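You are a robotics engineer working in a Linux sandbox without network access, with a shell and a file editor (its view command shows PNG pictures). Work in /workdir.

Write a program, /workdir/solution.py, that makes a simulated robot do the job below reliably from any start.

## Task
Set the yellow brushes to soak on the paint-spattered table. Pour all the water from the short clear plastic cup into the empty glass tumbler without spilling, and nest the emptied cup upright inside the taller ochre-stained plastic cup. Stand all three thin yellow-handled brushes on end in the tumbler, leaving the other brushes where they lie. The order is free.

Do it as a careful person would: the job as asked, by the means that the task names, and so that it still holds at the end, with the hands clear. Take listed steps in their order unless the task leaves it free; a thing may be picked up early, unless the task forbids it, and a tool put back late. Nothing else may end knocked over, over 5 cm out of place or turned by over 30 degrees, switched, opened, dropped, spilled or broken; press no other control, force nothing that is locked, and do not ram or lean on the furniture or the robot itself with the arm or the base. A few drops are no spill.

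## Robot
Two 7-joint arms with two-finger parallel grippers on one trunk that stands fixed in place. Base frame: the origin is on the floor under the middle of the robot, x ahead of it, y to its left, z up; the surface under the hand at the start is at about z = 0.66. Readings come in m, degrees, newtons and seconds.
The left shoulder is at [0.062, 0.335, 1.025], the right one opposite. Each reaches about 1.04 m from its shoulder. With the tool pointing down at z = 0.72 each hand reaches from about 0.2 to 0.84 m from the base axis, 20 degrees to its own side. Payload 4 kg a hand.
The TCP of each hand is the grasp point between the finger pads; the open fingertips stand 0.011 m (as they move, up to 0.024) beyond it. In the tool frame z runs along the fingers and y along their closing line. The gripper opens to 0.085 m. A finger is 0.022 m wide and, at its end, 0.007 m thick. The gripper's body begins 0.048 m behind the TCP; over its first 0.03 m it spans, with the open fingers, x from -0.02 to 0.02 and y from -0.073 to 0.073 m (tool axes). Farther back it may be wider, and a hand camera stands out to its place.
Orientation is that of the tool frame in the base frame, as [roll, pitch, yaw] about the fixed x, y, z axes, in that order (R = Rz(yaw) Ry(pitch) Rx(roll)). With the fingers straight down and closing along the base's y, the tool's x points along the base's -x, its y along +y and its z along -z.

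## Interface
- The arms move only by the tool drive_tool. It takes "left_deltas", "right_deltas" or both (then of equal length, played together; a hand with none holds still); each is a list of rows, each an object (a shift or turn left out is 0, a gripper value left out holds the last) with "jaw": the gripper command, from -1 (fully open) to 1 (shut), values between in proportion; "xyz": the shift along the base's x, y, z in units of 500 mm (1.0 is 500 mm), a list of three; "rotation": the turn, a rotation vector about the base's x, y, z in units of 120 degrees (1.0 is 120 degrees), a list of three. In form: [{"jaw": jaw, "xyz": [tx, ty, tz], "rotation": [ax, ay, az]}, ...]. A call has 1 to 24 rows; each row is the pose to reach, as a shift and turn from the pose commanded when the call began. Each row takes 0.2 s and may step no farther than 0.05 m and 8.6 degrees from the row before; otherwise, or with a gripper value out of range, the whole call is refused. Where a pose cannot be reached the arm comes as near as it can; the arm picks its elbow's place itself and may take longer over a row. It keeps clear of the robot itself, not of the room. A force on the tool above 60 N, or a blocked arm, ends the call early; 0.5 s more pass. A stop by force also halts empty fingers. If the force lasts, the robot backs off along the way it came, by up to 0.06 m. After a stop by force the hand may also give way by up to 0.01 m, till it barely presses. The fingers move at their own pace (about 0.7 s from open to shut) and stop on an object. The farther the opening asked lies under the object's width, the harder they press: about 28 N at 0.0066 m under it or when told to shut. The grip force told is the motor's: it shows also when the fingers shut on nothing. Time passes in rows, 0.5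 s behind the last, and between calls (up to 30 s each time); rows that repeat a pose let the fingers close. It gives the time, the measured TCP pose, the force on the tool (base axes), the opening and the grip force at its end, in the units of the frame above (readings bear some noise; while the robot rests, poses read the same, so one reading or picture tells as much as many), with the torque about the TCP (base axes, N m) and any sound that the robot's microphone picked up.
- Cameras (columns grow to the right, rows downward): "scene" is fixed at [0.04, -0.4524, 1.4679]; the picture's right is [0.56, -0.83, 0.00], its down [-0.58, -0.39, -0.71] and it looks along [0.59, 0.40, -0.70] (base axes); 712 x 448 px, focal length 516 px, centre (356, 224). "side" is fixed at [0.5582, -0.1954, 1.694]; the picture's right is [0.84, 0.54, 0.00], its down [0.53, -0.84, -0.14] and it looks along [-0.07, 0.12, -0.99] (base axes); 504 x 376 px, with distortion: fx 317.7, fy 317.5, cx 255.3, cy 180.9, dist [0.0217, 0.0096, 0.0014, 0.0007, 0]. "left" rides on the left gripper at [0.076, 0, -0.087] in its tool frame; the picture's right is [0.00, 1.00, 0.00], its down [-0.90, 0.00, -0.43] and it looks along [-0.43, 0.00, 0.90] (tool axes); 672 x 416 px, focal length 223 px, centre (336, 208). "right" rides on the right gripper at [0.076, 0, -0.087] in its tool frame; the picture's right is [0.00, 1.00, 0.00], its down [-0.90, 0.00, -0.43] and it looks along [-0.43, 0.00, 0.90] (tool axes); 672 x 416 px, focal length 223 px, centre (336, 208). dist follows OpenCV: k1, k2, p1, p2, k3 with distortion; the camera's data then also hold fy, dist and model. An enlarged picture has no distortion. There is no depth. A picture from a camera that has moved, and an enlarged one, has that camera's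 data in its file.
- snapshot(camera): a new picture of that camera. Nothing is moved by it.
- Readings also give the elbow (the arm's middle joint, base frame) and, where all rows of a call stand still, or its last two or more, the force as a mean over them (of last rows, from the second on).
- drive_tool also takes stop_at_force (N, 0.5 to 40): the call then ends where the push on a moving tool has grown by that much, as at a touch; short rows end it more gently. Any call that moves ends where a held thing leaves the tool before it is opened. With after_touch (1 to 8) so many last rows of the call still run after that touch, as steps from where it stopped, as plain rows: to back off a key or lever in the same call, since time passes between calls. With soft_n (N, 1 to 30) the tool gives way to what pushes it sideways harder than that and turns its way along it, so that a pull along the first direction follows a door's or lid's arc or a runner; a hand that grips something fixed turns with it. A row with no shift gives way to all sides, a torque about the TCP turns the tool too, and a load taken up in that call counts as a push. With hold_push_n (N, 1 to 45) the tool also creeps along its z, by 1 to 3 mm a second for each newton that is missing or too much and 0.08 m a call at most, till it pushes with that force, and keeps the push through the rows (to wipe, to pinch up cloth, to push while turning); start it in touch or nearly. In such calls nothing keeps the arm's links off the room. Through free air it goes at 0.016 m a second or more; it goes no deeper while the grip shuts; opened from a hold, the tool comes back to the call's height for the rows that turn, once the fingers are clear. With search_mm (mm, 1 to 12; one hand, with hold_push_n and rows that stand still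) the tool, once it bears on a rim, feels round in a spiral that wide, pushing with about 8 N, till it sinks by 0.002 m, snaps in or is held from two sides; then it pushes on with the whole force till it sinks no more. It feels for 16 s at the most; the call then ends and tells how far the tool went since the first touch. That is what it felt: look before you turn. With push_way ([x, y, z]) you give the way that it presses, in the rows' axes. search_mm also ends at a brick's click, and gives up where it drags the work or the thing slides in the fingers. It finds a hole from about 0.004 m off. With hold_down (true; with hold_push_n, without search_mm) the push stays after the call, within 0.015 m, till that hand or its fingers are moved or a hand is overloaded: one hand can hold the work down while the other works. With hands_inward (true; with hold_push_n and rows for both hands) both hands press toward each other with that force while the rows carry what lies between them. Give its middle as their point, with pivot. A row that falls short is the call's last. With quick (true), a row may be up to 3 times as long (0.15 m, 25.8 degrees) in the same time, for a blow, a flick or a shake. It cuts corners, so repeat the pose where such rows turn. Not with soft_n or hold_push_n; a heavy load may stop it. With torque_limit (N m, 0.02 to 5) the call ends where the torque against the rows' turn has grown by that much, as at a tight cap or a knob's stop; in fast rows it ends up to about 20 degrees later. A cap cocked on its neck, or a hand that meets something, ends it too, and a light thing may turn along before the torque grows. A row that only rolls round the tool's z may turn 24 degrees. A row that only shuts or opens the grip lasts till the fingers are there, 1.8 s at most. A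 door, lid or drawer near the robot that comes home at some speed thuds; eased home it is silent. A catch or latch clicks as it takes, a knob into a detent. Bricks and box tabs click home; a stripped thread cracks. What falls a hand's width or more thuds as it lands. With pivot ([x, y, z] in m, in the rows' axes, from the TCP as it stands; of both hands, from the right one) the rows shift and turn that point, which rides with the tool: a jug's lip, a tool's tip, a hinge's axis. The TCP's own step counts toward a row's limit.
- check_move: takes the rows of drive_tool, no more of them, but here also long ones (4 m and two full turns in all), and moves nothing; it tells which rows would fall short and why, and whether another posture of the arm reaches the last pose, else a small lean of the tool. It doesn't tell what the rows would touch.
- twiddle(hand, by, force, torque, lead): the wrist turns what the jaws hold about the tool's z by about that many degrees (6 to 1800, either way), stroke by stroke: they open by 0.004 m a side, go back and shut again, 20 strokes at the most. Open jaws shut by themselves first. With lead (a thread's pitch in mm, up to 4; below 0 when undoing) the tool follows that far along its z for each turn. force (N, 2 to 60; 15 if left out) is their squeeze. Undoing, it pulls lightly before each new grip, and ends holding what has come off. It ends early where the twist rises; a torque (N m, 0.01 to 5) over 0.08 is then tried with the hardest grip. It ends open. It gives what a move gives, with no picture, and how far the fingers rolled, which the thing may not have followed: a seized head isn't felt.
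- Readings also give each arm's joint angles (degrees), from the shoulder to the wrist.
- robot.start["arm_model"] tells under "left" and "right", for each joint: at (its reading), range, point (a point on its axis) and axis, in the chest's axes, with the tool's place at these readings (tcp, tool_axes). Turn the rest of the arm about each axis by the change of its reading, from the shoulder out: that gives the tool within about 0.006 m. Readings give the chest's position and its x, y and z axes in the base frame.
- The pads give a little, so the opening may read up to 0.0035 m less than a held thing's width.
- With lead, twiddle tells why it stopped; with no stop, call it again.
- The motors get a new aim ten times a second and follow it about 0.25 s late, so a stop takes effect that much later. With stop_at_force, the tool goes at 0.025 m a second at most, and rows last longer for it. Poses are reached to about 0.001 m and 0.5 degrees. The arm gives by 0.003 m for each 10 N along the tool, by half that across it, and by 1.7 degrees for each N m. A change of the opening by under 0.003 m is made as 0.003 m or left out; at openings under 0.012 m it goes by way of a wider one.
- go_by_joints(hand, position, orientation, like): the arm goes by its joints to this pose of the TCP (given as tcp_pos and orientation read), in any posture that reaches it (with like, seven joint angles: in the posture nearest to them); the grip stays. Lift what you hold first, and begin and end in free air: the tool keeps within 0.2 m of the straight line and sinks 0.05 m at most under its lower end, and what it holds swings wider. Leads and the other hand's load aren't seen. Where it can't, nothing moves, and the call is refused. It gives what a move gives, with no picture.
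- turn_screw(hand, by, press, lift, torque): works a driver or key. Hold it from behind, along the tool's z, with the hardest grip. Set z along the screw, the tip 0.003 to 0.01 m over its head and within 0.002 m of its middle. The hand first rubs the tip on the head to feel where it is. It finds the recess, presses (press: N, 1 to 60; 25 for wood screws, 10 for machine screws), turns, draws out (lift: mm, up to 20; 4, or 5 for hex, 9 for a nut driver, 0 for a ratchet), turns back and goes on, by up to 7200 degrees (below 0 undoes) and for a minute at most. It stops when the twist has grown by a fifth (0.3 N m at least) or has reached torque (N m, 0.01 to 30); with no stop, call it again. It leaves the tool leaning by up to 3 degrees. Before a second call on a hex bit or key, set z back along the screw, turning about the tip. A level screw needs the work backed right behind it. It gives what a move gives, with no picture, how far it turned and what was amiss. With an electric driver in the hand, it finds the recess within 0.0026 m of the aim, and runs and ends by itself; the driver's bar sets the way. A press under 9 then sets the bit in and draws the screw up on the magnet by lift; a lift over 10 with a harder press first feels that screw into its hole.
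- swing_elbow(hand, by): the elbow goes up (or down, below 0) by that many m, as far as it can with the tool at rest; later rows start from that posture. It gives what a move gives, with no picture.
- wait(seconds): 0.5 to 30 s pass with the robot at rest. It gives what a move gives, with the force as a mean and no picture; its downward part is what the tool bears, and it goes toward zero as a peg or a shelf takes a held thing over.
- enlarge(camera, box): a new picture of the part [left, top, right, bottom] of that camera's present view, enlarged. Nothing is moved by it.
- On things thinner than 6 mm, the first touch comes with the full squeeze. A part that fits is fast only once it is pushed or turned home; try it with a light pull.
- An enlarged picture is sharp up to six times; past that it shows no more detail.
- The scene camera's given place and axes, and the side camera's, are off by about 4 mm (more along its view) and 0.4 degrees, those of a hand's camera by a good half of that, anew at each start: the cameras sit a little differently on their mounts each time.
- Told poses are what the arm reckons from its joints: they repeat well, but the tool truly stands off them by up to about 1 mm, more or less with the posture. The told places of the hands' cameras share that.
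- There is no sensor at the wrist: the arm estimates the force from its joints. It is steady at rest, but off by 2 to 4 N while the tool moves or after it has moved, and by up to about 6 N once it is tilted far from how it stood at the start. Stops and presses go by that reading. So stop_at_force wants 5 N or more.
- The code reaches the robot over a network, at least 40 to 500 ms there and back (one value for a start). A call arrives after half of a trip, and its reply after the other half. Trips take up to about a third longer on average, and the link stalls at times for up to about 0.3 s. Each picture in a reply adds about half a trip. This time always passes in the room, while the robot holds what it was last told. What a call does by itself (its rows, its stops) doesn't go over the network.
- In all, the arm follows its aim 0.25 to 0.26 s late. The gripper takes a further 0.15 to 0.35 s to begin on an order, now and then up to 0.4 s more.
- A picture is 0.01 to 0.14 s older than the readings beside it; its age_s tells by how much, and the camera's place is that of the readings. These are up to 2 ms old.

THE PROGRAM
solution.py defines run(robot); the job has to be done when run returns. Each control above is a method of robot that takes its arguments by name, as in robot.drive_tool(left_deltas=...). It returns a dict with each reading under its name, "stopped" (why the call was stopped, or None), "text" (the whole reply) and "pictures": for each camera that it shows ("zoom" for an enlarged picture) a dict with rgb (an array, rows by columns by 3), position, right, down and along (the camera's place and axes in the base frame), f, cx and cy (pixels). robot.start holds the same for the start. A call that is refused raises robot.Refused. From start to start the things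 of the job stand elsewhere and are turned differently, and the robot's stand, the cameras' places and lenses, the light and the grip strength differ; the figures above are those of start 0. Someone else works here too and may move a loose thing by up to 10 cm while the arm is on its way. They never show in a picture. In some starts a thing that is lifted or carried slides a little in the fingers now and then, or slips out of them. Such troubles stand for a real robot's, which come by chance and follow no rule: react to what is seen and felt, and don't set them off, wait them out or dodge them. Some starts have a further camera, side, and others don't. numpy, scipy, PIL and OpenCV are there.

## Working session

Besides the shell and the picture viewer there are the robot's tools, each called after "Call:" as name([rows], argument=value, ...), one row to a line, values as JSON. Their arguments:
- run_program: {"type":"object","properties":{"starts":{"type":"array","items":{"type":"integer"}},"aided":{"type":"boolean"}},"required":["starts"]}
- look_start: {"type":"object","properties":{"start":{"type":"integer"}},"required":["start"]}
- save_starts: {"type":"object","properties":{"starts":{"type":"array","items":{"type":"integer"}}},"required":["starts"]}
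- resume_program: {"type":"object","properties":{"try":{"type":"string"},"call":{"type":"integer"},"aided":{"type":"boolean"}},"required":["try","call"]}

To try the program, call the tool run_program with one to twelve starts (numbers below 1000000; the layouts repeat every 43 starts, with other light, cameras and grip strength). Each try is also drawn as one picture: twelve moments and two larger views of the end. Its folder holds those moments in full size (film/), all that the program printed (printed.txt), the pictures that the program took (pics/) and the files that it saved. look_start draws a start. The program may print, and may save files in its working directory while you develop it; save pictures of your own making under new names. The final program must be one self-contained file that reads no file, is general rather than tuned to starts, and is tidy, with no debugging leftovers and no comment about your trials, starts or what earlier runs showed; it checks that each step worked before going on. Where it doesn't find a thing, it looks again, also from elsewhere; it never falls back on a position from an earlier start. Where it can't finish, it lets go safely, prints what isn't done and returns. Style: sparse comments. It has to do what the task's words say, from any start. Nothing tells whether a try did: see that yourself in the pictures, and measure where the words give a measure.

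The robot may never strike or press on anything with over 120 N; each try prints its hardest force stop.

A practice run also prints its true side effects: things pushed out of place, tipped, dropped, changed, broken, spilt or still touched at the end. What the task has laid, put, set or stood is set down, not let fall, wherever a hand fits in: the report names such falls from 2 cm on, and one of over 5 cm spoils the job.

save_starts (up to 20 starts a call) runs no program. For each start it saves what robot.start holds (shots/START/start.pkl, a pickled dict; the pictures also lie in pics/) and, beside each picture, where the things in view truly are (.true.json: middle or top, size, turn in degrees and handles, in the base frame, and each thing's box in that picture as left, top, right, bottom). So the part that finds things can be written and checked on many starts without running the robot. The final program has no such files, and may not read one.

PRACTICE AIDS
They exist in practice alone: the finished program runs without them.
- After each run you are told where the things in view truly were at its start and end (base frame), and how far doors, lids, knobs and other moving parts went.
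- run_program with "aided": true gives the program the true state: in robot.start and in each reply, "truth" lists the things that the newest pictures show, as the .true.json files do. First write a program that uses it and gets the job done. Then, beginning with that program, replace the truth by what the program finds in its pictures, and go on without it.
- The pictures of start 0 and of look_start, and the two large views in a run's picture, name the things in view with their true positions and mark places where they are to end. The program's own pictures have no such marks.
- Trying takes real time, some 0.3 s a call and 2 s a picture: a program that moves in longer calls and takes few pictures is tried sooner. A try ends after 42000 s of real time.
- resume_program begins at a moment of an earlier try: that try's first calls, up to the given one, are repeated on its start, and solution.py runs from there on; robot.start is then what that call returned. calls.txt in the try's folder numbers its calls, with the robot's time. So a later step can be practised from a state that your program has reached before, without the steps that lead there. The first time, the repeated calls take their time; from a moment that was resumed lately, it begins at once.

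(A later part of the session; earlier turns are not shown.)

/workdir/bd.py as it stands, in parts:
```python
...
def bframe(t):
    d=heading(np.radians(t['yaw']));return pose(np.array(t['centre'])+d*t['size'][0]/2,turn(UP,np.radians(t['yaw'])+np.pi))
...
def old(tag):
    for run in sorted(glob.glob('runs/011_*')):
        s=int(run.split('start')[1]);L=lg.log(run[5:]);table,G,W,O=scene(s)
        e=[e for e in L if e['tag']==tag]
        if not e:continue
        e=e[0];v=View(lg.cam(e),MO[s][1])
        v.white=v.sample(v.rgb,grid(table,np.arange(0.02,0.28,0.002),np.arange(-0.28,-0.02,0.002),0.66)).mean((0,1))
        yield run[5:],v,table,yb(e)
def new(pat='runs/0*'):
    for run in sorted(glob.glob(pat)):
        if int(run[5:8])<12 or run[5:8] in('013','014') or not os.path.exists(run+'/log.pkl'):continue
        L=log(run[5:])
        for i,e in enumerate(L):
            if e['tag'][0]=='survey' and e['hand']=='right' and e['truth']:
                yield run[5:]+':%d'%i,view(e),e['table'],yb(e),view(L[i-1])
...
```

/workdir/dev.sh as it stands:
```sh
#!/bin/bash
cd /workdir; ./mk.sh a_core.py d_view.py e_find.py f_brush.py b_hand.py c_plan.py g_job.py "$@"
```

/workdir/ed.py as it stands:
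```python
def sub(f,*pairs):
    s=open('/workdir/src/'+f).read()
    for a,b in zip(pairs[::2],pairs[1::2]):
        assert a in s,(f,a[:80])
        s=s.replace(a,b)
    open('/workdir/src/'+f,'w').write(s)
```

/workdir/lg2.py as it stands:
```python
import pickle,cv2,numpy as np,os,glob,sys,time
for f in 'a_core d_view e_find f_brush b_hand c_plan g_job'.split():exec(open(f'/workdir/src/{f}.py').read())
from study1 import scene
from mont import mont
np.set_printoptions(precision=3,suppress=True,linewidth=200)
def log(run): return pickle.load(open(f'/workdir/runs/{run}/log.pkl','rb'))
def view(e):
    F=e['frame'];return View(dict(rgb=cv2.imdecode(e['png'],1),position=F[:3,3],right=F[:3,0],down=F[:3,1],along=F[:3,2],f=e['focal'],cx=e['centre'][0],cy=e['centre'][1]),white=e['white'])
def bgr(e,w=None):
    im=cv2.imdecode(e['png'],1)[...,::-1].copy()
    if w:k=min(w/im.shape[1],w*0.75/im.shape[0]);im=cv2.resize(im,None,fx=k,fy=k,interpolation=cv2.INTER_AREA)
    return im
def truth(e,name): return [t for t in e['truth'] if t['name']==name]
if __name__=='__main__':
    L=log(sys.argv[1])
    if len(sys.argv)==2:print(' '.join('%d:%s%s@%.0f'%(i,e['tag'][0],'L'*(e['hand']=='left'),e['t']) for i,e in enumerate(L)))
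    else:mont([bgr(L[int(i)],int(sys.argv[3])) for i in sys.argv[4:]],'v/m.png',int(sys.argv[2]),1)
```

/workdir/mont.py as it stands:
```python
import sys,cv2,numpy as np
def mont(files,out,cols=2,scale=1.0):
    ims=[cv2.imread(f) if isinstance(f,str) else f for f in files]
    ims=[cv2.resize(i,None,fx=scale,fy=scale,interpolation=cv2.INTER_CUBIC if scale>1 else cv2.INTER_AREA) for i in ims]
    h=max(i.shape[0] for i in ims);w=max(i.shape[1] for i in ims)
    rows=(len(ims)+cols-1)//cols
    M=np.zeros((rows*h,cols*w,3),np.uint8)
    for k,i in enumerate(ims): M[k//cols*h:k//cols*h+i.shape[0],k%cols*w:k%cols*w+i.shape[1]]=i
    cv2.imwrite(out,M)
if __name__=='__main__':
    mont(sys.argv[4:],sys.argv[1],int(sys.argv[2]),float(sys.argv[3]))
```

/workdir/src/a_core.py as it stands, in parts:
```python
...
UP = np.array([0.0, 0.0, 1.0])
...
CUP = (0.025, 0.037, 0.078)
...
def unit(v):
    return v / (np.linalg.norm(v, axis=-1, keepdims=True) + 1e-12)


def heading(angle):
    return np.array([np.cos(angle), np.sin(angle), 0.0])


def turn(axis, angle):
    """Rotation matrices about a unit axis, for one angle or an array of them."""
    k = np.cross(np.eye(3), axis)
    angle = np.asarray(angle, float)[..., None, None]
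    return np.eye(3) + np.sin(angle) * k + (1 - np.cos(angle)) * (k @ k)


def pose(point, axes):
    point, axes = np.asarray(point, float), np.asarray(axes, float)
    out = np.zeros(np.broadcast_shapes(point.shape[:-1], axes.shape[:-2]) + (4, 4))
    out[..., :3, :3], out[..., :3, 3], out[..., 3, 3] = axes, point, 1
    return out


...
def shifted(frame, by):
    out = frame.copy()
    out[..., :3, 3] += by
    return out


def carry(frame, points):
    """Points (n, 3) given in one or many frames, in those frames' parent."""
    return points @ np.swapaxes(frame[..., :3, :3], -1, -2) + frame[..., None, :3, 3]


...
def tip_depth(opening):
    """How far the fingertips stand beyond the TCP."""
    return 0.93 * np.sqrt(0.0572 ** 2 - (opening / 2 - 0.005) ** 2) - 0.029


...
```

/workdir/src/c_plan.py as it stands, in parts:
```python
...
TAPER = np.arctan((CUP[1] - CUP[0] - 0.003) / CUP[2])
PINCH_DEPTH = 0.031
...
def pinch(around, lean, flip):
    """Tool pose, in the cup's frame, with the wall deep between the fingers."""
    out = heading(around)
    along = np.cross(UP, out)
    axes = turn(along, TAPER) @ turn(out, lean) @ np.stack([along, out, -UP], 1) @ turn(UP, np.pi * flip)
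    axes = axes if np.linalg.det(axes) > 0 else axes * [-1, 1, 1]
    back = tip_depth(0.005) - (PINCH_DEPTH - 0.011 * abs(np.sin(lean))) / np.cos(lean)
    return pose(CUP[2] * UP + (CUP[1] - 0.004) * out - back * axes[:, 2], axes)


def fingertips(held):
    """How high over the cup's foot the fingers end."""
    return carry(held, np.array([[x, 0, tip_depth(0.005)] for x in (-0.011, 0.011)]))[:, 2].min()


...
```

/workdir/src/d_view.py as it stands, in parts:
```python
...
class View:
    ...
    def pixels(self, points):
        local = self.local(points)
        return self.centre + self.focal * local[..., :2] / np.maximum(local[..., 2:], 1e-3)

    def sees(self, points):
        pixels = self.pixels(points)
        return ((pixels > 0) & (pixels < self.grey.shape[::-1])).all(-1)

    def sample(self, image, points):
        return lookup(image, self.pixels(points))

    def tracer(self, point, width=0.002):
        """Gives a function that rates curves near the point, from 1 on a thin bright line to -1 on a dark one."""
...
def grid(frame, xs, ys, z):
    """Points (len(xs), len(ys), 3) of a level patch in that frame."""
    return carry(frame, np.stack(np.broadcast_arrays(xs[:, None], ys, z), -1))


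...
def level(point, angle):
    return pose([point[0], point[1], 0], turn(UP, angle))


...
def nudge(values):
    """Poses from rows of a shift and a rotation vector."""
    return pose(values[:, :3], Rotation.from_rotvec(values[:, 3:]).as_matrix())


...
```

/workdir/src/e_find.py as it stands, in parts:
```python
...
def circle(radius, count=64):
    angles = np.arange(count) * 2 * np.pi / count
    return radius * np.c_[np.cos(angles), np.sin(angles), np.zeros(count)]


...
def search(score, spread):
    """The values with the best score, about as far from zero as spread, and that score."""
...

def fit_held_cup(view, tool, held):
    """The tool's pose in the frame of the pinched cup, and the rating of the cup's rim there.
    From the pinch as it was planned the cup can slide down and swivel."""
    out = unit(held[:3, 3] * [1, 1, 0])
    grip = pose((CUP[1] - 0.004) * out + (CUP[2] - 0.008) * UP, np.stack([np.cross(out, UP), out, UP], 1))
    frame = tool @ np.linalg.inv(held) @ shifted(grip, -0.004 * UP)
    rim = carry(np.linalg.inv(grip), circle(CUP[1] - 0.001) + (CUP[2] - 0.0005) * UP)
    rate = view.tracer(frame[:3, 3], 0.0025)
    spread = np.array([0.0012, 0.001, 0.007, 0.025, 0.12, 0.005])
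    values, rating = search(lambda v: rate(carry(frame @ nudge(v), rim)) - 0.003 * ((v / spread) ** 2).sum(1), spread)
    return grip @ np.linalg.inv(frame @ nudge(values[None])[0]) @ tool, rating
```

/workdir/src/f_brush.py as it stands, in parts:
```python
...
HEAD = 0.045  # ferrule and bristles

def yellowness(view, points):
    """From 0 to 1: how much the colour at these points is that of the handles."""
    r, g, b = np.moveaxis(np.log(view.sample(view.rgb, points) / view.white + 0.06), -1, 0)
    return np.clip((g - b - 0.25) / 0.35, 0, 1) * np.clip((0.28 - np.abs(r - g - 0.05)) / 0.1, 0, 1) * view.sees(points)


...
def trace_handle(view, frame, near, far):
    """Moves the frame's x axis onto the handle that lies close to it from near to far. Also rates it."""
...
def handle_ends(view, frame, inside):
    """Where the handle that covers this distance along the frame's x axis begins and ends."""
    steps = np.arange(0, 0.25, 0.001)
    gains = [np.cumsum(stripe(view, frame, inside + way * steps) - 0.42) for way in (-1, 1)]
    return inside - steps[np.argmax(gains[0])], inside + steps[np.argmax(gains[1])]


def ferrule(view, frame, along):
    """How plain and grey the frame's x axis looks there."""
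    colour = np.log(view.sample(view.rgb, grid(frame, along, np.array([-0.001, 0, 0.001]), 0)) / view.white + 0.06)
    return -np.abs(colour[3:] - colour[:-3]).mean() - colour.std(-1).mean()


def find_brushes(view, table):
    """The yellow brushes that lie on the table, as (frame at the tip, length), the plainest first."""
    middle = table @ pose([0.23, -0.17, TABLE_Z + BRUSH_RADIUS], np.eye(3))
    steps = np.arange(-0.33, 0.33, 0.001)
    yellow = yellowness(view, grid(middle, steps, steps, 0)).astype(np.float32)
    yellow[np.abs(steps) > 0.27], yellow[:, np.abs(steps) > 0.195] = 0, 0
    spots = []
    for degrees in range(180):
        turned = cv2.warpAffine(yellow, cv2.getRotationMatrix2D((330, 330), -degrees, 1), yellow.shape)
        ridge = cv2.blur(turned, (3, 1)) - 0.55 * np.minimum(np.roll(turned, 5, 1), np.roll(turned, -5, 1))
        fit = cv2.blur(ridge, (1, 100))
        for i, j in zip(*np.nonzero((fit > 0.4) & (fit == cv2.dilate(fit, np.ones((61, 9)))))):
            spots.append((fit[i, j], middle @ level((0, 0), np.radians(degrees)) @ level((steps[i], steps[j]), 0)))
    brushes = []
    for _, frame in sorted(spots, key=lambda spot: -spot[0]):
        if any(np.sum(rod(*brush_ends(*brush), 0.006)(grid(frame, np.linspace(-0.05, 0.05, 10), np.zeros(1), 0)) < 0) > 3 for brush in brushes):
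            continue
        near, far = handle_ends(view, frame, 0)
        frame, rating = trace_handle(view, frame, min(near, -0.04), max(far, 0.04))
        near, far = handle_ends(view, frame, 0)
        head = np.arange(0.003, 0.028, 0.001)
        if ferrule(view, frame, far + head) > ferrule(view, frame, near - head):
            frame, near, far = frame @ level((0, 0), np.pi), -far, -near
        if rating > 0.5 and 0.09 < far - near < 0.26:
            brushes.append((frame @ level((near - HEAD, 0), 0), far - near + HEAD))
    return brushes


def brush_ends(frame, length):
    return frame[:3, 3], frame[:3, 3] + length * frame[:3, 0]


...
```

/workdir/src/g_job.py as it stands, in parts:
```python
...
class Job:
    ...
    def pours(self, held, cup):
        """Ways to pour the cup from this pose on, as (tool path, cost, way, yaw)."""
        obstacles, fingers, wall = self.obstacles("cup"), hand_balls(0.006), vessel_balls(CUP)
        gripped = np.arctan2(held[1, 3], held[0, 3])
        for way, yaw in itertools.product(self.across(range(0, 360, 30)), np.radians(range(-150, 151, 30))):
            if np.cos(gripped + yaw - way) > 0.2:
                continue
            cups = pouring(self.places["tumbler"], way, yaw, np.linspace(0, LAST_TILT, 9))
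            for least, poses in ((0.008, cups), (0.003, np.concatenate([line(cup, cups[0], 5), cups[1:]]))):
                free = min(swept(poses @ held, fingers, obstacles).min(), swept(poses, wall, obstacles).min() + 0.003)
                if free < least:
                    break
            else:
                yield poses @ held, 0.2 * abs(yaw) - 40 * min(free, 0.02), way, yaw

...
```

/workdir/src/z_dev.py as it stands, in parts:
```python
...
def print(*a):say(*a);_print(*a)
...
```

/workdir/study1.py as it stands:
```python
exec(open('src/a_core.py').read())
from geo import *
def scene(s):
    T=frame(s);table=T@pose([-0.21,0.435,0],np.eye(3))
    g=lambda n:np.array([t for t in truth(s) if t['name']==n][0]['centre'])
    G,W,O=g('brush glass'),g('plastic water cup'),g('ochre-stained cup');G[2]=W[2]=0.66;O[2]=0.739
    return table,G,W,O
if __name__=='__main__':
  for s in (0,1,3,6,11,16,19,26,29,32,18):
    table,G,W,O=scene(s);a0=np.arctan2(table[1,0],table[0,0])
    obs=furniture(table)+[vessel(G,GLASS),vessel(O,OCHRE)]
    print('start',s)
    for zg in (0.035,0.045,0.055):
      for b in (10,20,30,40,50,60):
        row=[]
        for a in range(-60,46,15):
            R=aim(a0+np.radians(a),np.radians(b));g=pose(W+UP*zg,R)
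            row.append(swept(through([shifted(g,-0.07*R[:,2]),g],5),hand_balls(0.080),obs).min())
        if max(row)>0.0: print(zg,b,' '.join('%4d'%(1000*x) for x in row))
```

View /workdir/v/m.png

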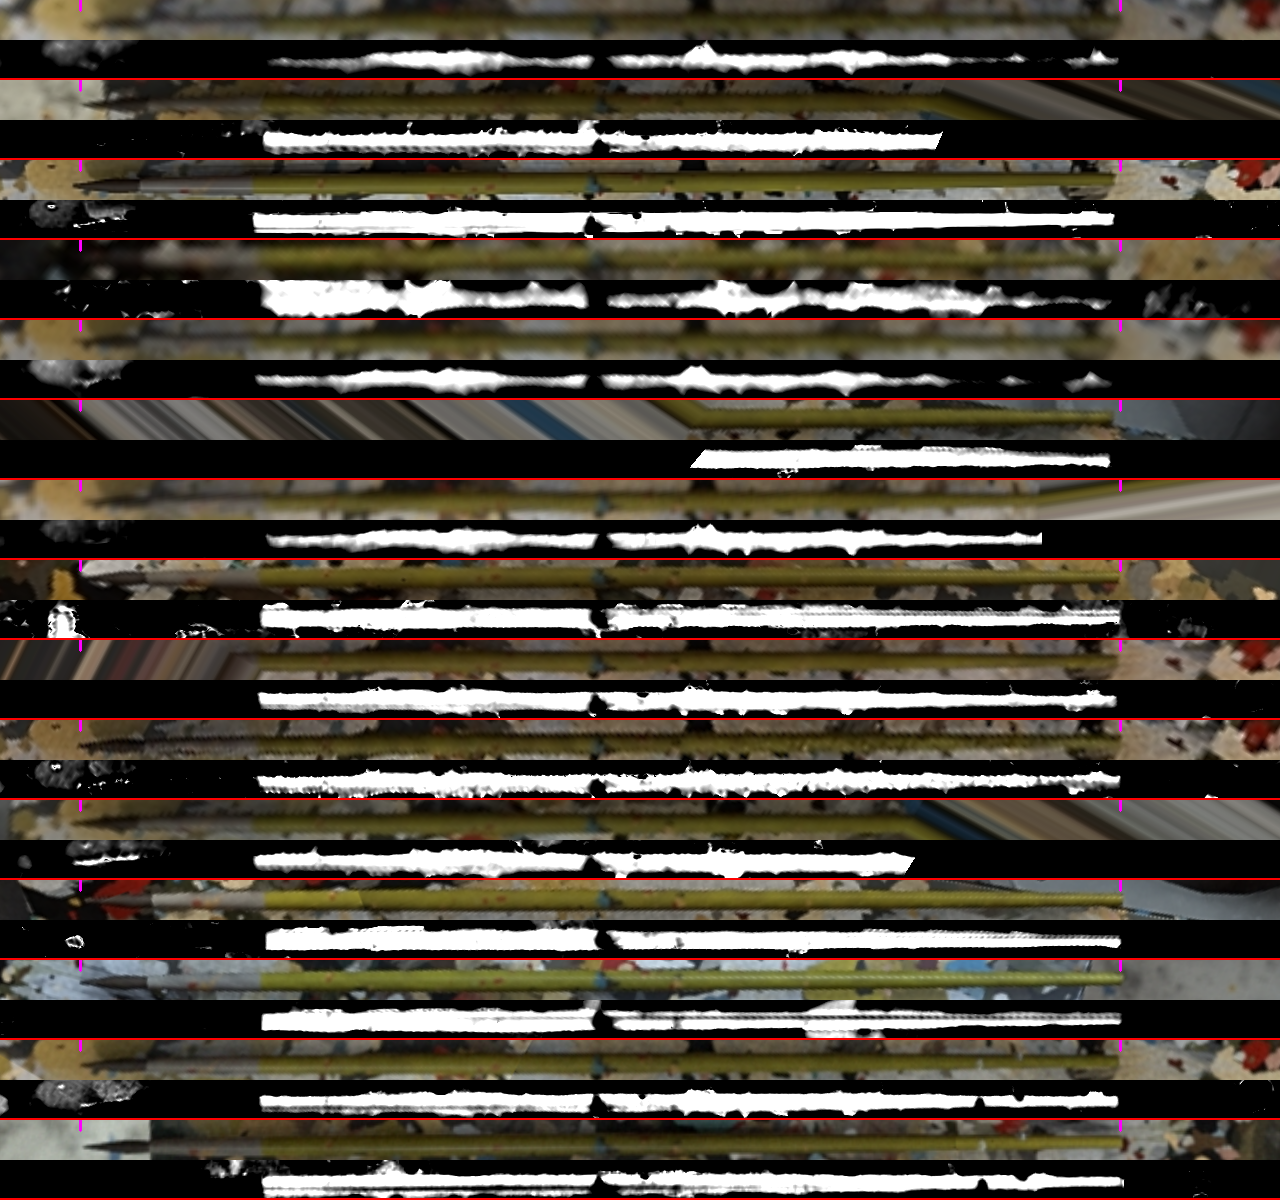

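```bash
cd /workdir && python3 - <<'E'
from ed import sub
sub('f_brush.py','''def yellowness(view, points):
    """From 0 to 1: how much the colour at these points is that of the handles."""
    r, g, b = np.moveaxis(np.log(view.sample(view.rgb, points) / view.white + 0.06), -1, 0)
''','''def tint(view, points):
    return np.log(view.sample(view.rgb, points) / view.white + 0.06)


def yellowness(view, points):
    """From 0 to 1: how much the colour at these points is that of the handles."""
    r, g, b = np.moveaxis(tint(view, points), -1, 0)
''','''def ferrule(view, frame, along):
    """How plain and grey the frame's x axis looks there."""
    colour = np.log(view.sample(view.rgb, grid(frame, along, np.array([-0.001, 0, 0.001]), 0)) / view.white + 0.06)
    return -np.abs(colour[3:] - colour[:-3]).mean() - colour.std(-1).mean()
''','''def headedness(view, end):
    """Rates an end of a handle, out of which the frame's x axis points, as the one with the head:
    it is the thicker one, and a plain grey ferrule and dark bristles follow it."""
    along = np.arange(-0.025, 0.04, 0.001)
    colour = tint(view, grid(end, along, np.array([-0.0007, 0, 0.0007]), 0)).mean(1)
    colour -= np.median(colour[:22, :2])
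    ferrule, bristles = colour[27:51] - (-0.2, -0.15, -0.08), colour[55:64] + 0.8
    flaws = [(np.abs(ferrule).mean(1), 0.5), (2 * ferrule.std(1), 0.4), (0.5 * np.abs(bristles).mean(1), 0.35),
             (2 * np.abs(ferrule[3:] - ferrule[:-3]).mean(1), 0.6)]
    width = np.median(yellowness(view, grid(end, along[5:23], np.linspace(-0.003, 0.003, 25), 0)), 0).mean()
    return width - sum(np.minimum(flaw, most).mean() for flaw, most in flaws)
''','''        head = np.arange(0.003, 0.028, 0.001)
        if ferrule(view, frame, far + head) > ferrule(view, frame, near - head):
''','''        if headedness(view, frame @ level((far, 0), 0)) > headedness(view, frame @ level((near, 0), np.pi)):
''')
E
cat > t18.py <<'E'
from bd import *
D=([(r,v,T,B) for r,v,T,B in old('bsva')] if len(sys.argv)<2 else [])+[x[:4] for x in new(*sys.argv[1:])]
M=[]
for r,v,T,B in D:
    for t in B:
        F=bframe(t);l=t['size'][0]
        F,q=trace_handle(v,F,HEAD,l)
        if q<0.5 or not v.sees(np.array(brush_ends(F,l))).all():print('skip',r,l,round(q,2));continue
        n,f=handle_ends(v,F,0.1)
        M.append((round(float(headedness(v,F@level((n,0),np.pi))-headedness(v,F@level((f,0),0))),2),r,l,round(1000*(n-HEAD)),round(1000*(f-l))))
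print(len(M));print(*sorted(M)[:8],sep='\n')
E
python3 t18.py
cat > t19.py <<'E'
from lg2 import *
L=log(sys.argv[1]);ims=[]
for i,e in enumerate(L):
    if e['tag'][0]=='check_cup':
        if e['tag'][1]=='pick_cup' and L[i-1]['tag'][0]!='check_cup':h0=e['held']
        v=view(e);h,q=fit_held_cup(v,e['pose'],h0);t=truth(e,'plastic water cup')[0]
        im=bgr(e)
        for H,c in((h0,(0,255,0)),(h,(0,0,255))):
            for p in v.pixels(carry(e['pose']@np.linalg.inv(H),circle(CUP[1]-0.001,32)+(CUP[2]-0.0005)*UP)):cv2.circle(im,tuple(p.astype(int)),4,c,-1)
        loc=(np.linalg.inv(e['pose']@np.linalg.inv(h0))@np.r_[t['centre'],1])[:3]-0.039*UP
        out=unit(h0[:3,3]*[1,1,0]);A=np.stack([np.cross(out,UP),out,UP],1)
        print(i,e['tag'][1],'q%.2f'%q,'true off',loc@A*1000,'fit off',(carry(h0@np.linalg.inv(h),0.039*UP[None])[0]-0.039*UP)@A*1000,t['tilt'],round(np.degrees(np.arccos((e['pose']@np.linalg.inv(h0))[2,2])),1),e['opening'])
        k=530/im.shape[1];ims.append(cv2.resize(im,None,fx=k,fy=k,interpolation=cv2.INTER_AREA))
mont(ims,'v/m.png',3,1)
E
python3 t19.py 015_start8;python3 t19.py 015_start21
```

```text
skip 011_start11 0.26 0.76
skip 011_start3 0.26 0.46
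skip 011_start4 0.26 0.78
skip 011_start6 0.26 0.94
skip 011_start9 0.26 0.74
49
(0.2, '011_start10', 0.26, 26, -43)
(0.37, '011_start2', 0.168, 1, 1)
(0.48, '015_start8:38', 0.26, 1, 0)
(0.49, '011_start3', 0.193, 3, 1)
(0.52, '011_start28', 0.26, 0, -45)
(0.52, '012_start3:48', 0.168, 0, -1)
(0.57, '011_start7', 0.168, 0, 1)
(0.61, '011_start7', 0.193, 1, 0)
15 pick_cup q0.38 true off [-5.809  3.051 -0.083] fit off [-0.902  1.571 -0.4  ] 2 0.3 0.0087
16 pick_cup q0.43 true off [-5.699  3.141  0.017] fit off [-0.416  1.894  0.169] 2 0.3 0.0087
17 pick_cup q0.44 true off [-5.75   2.998 -0.491] fit off [-0.343  1.467 -0.138] 1 0.2 0.0087
18 bring_cup_over q0.46 true off [-4.778  2.736 -0.192] fit off [-2.086  1.79  -0.257] 2 2.9 0.0087
20 pour q0.42 true off [-4.523  3.168 -0.664] fit off [-1.997  1.689 -0.379] 27 25.3 0.0087
21 pour q0.44 true off [-4.648  2.668 -0.294] fit off [-0.832  1.138 -0.1  ] 55 53.6 0.0087
22 pour q0.51 true off [-4.414  3.164 -1.103] fit off [-2.528  0.375 -0.286] 84 82.4 0.0087
23 pour q0.46 true off [-4.451  2.342 -0.735] fit off [-2.236  1.115 -0.433] 112 110.3 0.0087
24 nest q0.46 true off [-5.231  2.75  -0.689] fit off [-2.396  1.862 -0.575] 1 3.0 0.0087
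25 nest q0.34 true off [-5.559  2.783 -0.304] fit off [0.232 1.069 0.487] 31 31.5 0.0087
28 nest q0.39 true off [-5.408  3.156 -0.152] fit off [-1.801  0.546  0.257] 31 32.2 0.0087
29 nest q0.42 true off [-5.94   3.006  0.092] fit off [-1.354  0.127  0.575] 26 26.8 0.0087
15 pick_cup q0.34 true off [-6.144  3.114 -0.132] fit off [ 2.447 -0.816  1.091] 1 0.1 0.0084
16 pick_cup q0.36 true off [-5.752  2.65  -0.849] fit off [-1.303 -0.404  4.687] 1 0.3 0.0084
17 pick_cup q0.51 true off [-6.591  3.115 -0.396] fit off [ 6.937 -1.998  7.16 ] 1 0.1 0.0084
18 bring_cup_over q0.31 true off [-7.026  1.356 -0.869] fit off [-0.817 -1.528  4.666] 13 14.1 0.0084
20 pour q0.32 true off [-5.903  3.029 -0.876] fit off [  4.815  -0.15  -17.514] 25 24.0 0.0084
21 pour q0.28 true off [-6.113  2.638 -0.96 ] fit off [-0.673  0.41   4.4  ] 51 50.3 0.0084
22 pour q0.32 true off [-5.221  2.196 -0.94 ] fit off [ 1.844 -0.673  0.944] 79 77.9 0.0084
23 pour q0.36 true off [-5.323  2.865 -0.73 ] fit off [ 3.148 -0.951  1.109] 106 105.0 0.008
24 nest q0.32 true off [-5.933  2.771 -1.514] fit off [ 0.733 -1.215  0.203] 3 3.0 0.008
25 nest q0.31 true off [-6.567  3.478 -0.242] fit off [-1.478 -0.295  4.394] 32 32.8 0.008
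28 nest q0.31 true off [-6.057  3.03  -1.13 ] fit off [0.268 2.158 2.506] 33 33.3 0.008
29 nest q0.34 true off [-6.221  3.046 -0.24 ] fit off [-3.663  2.17   2.32 ] 29 29.1 0.008
```

View /workdir/v/m.png

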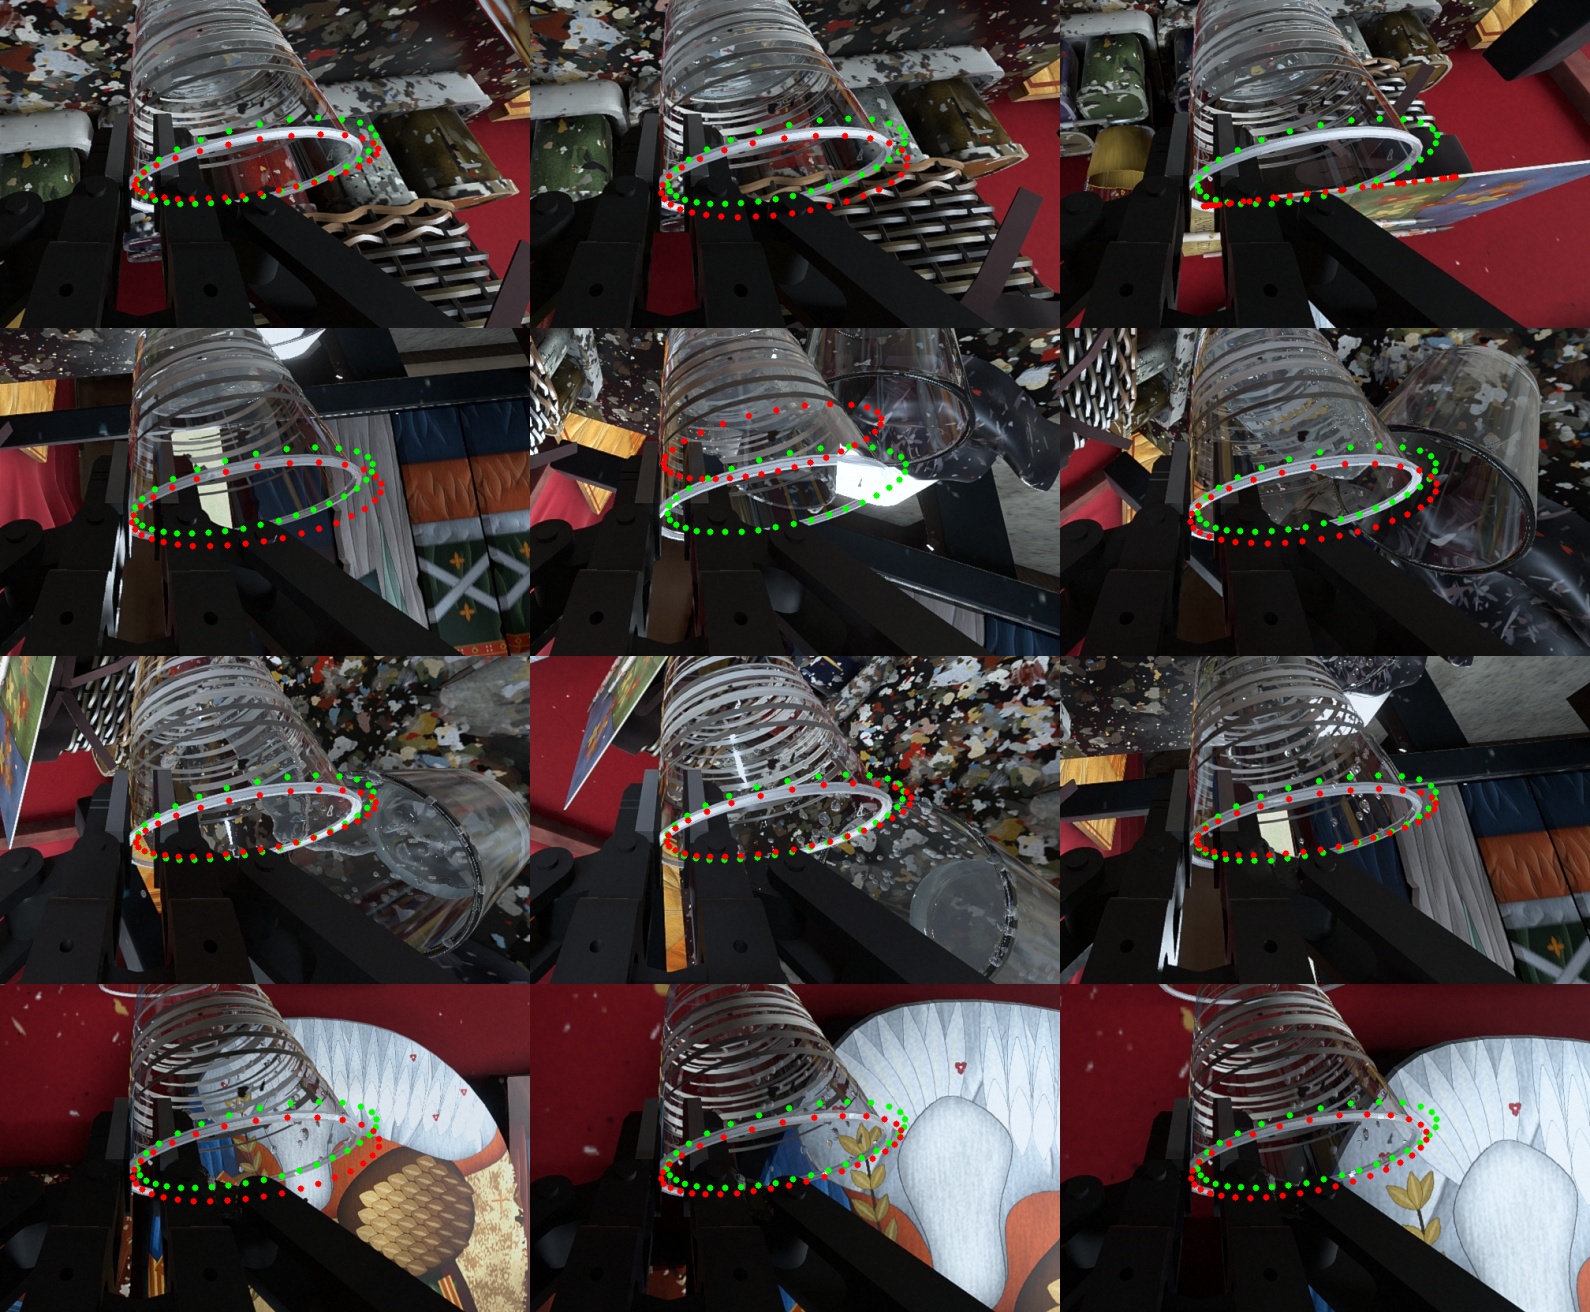

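```bash
cd /workdir && cat > t19.py <<'E'
from lg2 import *
def nominal(h0):
    # recover (around, lean, flip) of the logged pinch, give the present one
    best=min(((np.abs(pinch(a,l,f)[:3,:3]-h0[:3,:3]).max(),a,l,f) for a in np.radians(np.arange(0,360,0.25)) for l in np.radians([-32,32]) for f in(0,1)))
    return best[1:]
L=log(sys.argv[1]);ims=[]
for i,e in enumerate(L):
    if e['tag'][0]=='check_cup':
        if e['tag'][1]=='pick_cup' and L[i-1]['tag'][0]!='check_cup':a=nominal(e['held']);h0=pinch(*a);print(np.degrees(a[1]),a[2])
        v=view(e);h,q=fit_held_cup(v,e['pose'],h0);t=truth(e,'plastic water cup')[0]
        im=bgr(e)
        for H,c in((h0,(0,255,0)),(h,(0,0,255))):
            for p in v.pixels(carry(e['pose']@np.linalg.inv(H),circle(CUP[1]-0.001,32)+(CUP[2]-0.0005)*UP)):cv2.circle(im,tuple(p.astype(int)),4,c,-1)
        loc=(np.linalg.inv(e['pose']@np.linalg.inv(h0))@np.r_[t['centre'],1])[:3]-0.039*UP
        out=heading(a[0]);A=np.stack([np.cross(out,UP),out,UP],1)
        print(i,e['tag'][1],'q%.2f'%q,'true off',(loc@A*1000).round(1),'fit off',((carry(h0@np.linalg.inv(h),0.039*UP[None])[0]-0.039*UP)@A*1000).round(1),t['tilt'],round(np.degrees(np.arccos((e['pose']@np.linalg.inv(h))[2,2])),1),e['opening'],'sunk %.1f'%(1000*(fingertips(h)-fingertips(h0))))
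        k=530/im.shape[1];ims.append(cv2.resize(im,None,fx=k,fy=k,interpolation=cv2.INTER_AREA))
mont(ims,'v/m.png',3,1)
E
python3 t19.py 015_start8 | head -3;python3 t19.py 015_start21 | head -3; python3 - <<'E'
from lg2 import *
for l,f in itertools.product((-32,32),(0,1)):
    h=pinch(0,np.radians(l),f);print(l,f,h[2,0],h[:3,2],h[:3,3])
E
```

```text
32.0 1
15 pick_cup q0.38 true off [-6.1  2.5 -0.1] fit off [-1.   1.5 -0.4] 2 2.7 0.0087 sunk 0.1
16 pick_cup q0.43 true off [-6.   2.6  0. ] fit off [-0.4  1.7  0.1] 2 2.9 0.0087 sunk -0.6
32.0 1
15 pick_cup q0.34 true off [-6.4  2.5 -0.1] fit off [ 2.5 -0.6  1.1] 1 4.8 0.0084 sunk 0.6
16 pick_cup q0.36 true off [-6.   2.1 -0.8] fit off [-1.3 -0.5  4.7] 1 4.1 0.0084 sunk -2.7
-32 0 -0.5264265323795209 [-0.097 -0.53  -0.842] [ 0.032 -0.003  0.073]
-32 1 0.5264265323795209 [-0.097 -0.53  -0.842] [ 0.032 -0.003  0.073]
32 0 0.5264265323795209 [-0.097  0.53  -0.842] [0.032 0.003 0.073]
32 1 -0.5264265323795209 [-0.097  0.53  -0.842] [0.032 0.003 0.073]
```

```bash
cd /workdir && python3 - <<'E'
from ed import sub
sub('c_plan.py','''    out = heading(around)
    along = np.cross(UP, out)
    axes = turn(along, TAPER) @ turn(out, lean) @ np.stack([along, out, -UP], 1) @ turn(UP, np.pi * flip)
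    axes = axes if np.linalg.det(axes) > 0 else axes * [-1, 1, 1]
    back = tip_depth(0.005) - (PINCH_DEPTH - 0.011 * abs(np.sin(lean))) / np.cos(lean)
    return pose(CUP[2] * UP + (CUP[1] - 0.004) * out - back * axes[:, 2], axes)
''','''    out = heading(around)
    along = np.cross(UP, out)
    axes = turn(along, TAPER) @ turn(out, lean) @ np.stack([along, out, -UP], 1) @ turn(UP, np.pi * flip)
    back = tip_depth(0.005) - (PINCH_DEPTH - 0.011 * abs(np.sin(lean))) / np.cos(lean)
    return pose(CUP[2] * UP + (CUP[1] - 0.0065) * out - 0.01 * np.tan(lean) * along - back * axes[:, 2], axes)
''')
sub('e_find.py','''    out = unit(held[:3, 3] * [1, 1, 0])
    grip = pose((CUP[1] - 0.004) * out + (CUP[2] - 0.008) * UP, np.stack([np.cross(out, UP), out, UP], 1))
    frame = tool @ np.linalg.inv(held) @ shifted(grip, -0.004 * UP)
    rim = carry(np.linalg.inv(grip), circle(CUP[1] - 0.001) + (CUP[2] - 0.0005) * UP)
    rate = view.tracer(frame[:3, 3], 0.0025)
    spread = np.array([0.0012, 0.001, 0.007, 0.025, 0.12, 0.005])
    values, rating = search(lambda v: rate(carry(frame @ nudge(v), rim)) - 0.003 * ((v / spread) ** 2).sum(1), spread)
''','''    out = pinched_side(held)
    grip = pose((CUP[1] - 0.0065) * out + (CUP[2] - 0.008) * UP, np.stack([np.cross(out, UP), out, UP], 1))
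    frame = tool @ np.linalg.inv(held) @ grip
    rim = carry(np.linalg.inv(grip), circle(CUP[1] - 0.001) + (CUP[2] - 0.0005) * UP)
    rate = view.tracer(frame[:3, 3], 0.0025)
    spread = np.array([0.0015, 0.0012, 0.009, 0.025, 0.12, 0.005])

    def score(values):
        odd = 0.003 * ((values / spread) ** 2).sum(1) + 100 * np.maximum(0, values[:, 2] - 0.002)
        return rate(carry(frame @ nudge(values), rim)) - odd
    values, rating = search(score, spread)
''','''def fit_held_cup(view''','''def pinched_side(held):
    """The way from the cup's axis to the fingers."""
    return unit(held[:3, 1] * [1, 1, 0] * (held[:2, 1] @ held[:2, 3]))


def fit_held_cup(view''')
sub('g_job.py','''        gripped = np.arctan2(held[1, 3], held[0, 3])
''','''''','''            if np.cos(gripped + yaw - way) > 0.2:''','''            if pinched_side(held) @ heading(way - yaw) > 0.2:''')
E
python3 -c "
from lg2 import *
print([round(np.linalg.det(pinch(1,l,f)[:3,:3])) for l in (-.5,.5) for f in (0,1)])"
python3 t19.py 015_start8;python3 t19.py 015_start21
```

```text
[1, 1, 1, 1]
32.0 1
15 pick_cup q0.42 true off [ 0.2  0.  -0.1] fit off [ 1.  -1.  -1.6] 2 3.2 0.0087 sunk 0.7
16 pick_cup q0.49 true off [0.3 0.1 0. ] fit off [ 1.4 -1.5 -0.8] 2 2.4 0.0087 sunk 0.1
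17 pick_cup q0.52 true off [ 0.3 -0.  -0.5] fit off [ 0.9 -0.9 -1.1] 1 2.0 0.0087 sunk 0.5
18 bring_cup_over q0.49 true off [ 1.2 -0.2 -0.2] fit off [ 0.3 -1.7 -1.2] 2 1.5 0.0087 sunk 0.4
20 pour q0.48 true off [ 1.5  0.2 -0.7] fit off [ 1.5 -0.7 -1. ] 27 27.4 0.0087 sunk 0.2
21 pour q0.51 true off [ 1.4 -0.3 -0.3] fit off [ 0.8 -1.4 -0.7] 55 55.3 0.0087 sunk 0.1
22 pour q0.53 true off [ 1.6  0.3 -1.1] fit off [ 0.3 -2.1 -0.9] 84 84.0 0.0087 sunk 0.3
23 pour q0.50 true off [ 1.6 -0.6 -0.7] fit off [ 0.7 -1.8 -0.9] 112 112.1 0.0087 sunk 0.2
24 nest q0.49 true off [ 0.8 -0.2 -0.7] fit off [ 0.4 -1.1 -1.3] 1 1.0 0.0087 sunk 0.6
25 nest q0.39 true off [ 0.5 -0.2 -0.3] fit off [ 2.4 -0.3 -1.2] 31 29.1 0.0087 sunk 0.1
28 nest q0.41 true off [ 0.6  0.2 -0.2] fit off [ 0.1 -0.1 -2.4] 31 30.5 0.0087 sunk 0.9
29 nest q0.42 true off [ 0.1 -0.   0.1] fit off [-0.8 -0.3 -1.9] 26 26.3 0.0087 sunk 0.4
32.0 1
15 pick_cup q0.47 true off [-0.2  0.  -0.1] fit off [0.5 0.2 0.1] 1 1.2 0.0084 sunk -0.4
16 pick_cup q0.45 true off [ 0.3 -0.4 -0.8] fit off [-0.8 -0.2  0.5] 1 0.8 0.0084 sunk -0.6
17 pick_cup q0.48 true off [-0.6  0.  -0.4] fit off [ 0.5 -2.2 -1.6] 1 3.1 0.0084 sunk 2.3
18 bring_cup_over q0.45 true off [-0.9 -1.8 -0.9] fit off [ 0.1 -1.2  0.5] 13 14.0 0.0084 sunk -0.5
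20 pour q0.37 true off [ 0.1 -0.  -0.9] fit off [ 1.1 -0.   0.5] 25 24.1 0.0084 sunk -0.5
21 pour q0.48 true off [-0.1 -0.4 -1. ] fit off [-0.4  0.7  0.5] 51 51.0 0.0084 sunk -0.8
22 pour q0.45 true off [ 0.9 -0.8 -0.9] fit off [ 1. -2. -1.] 79 77.9 0.0084 sunk 1.6
23 pour q0.50 true off [ 0.7 -0.1 -0.7] fit off [ 0.6 -2.3 -1. ] 106 104.8 0.008 sunk 1.8
24 nest q0.48 true off [ 0.1 -0.3 -1.5] fit off [-0.4 -0.   0.4] 3 3.2 0.008 sunk -0.6
25 nest q0.36 true off [-0.6  0.4 -0.2] fit off [-1.1 -0.4  1. ] 32 34.1 0.008 sunk -0.9
28 nest q0.39 true off [-0.1 -0.  -1.1] fit off [-0.5 -0.6  1.1] 33 34.2 0.008 sunk -0.9
29 nest q0.39 true off [-0.2 -0.  -0.2] fit off [ 0.4 -1.   1.8] 29 30.6 0.008 sunk -1.4
```

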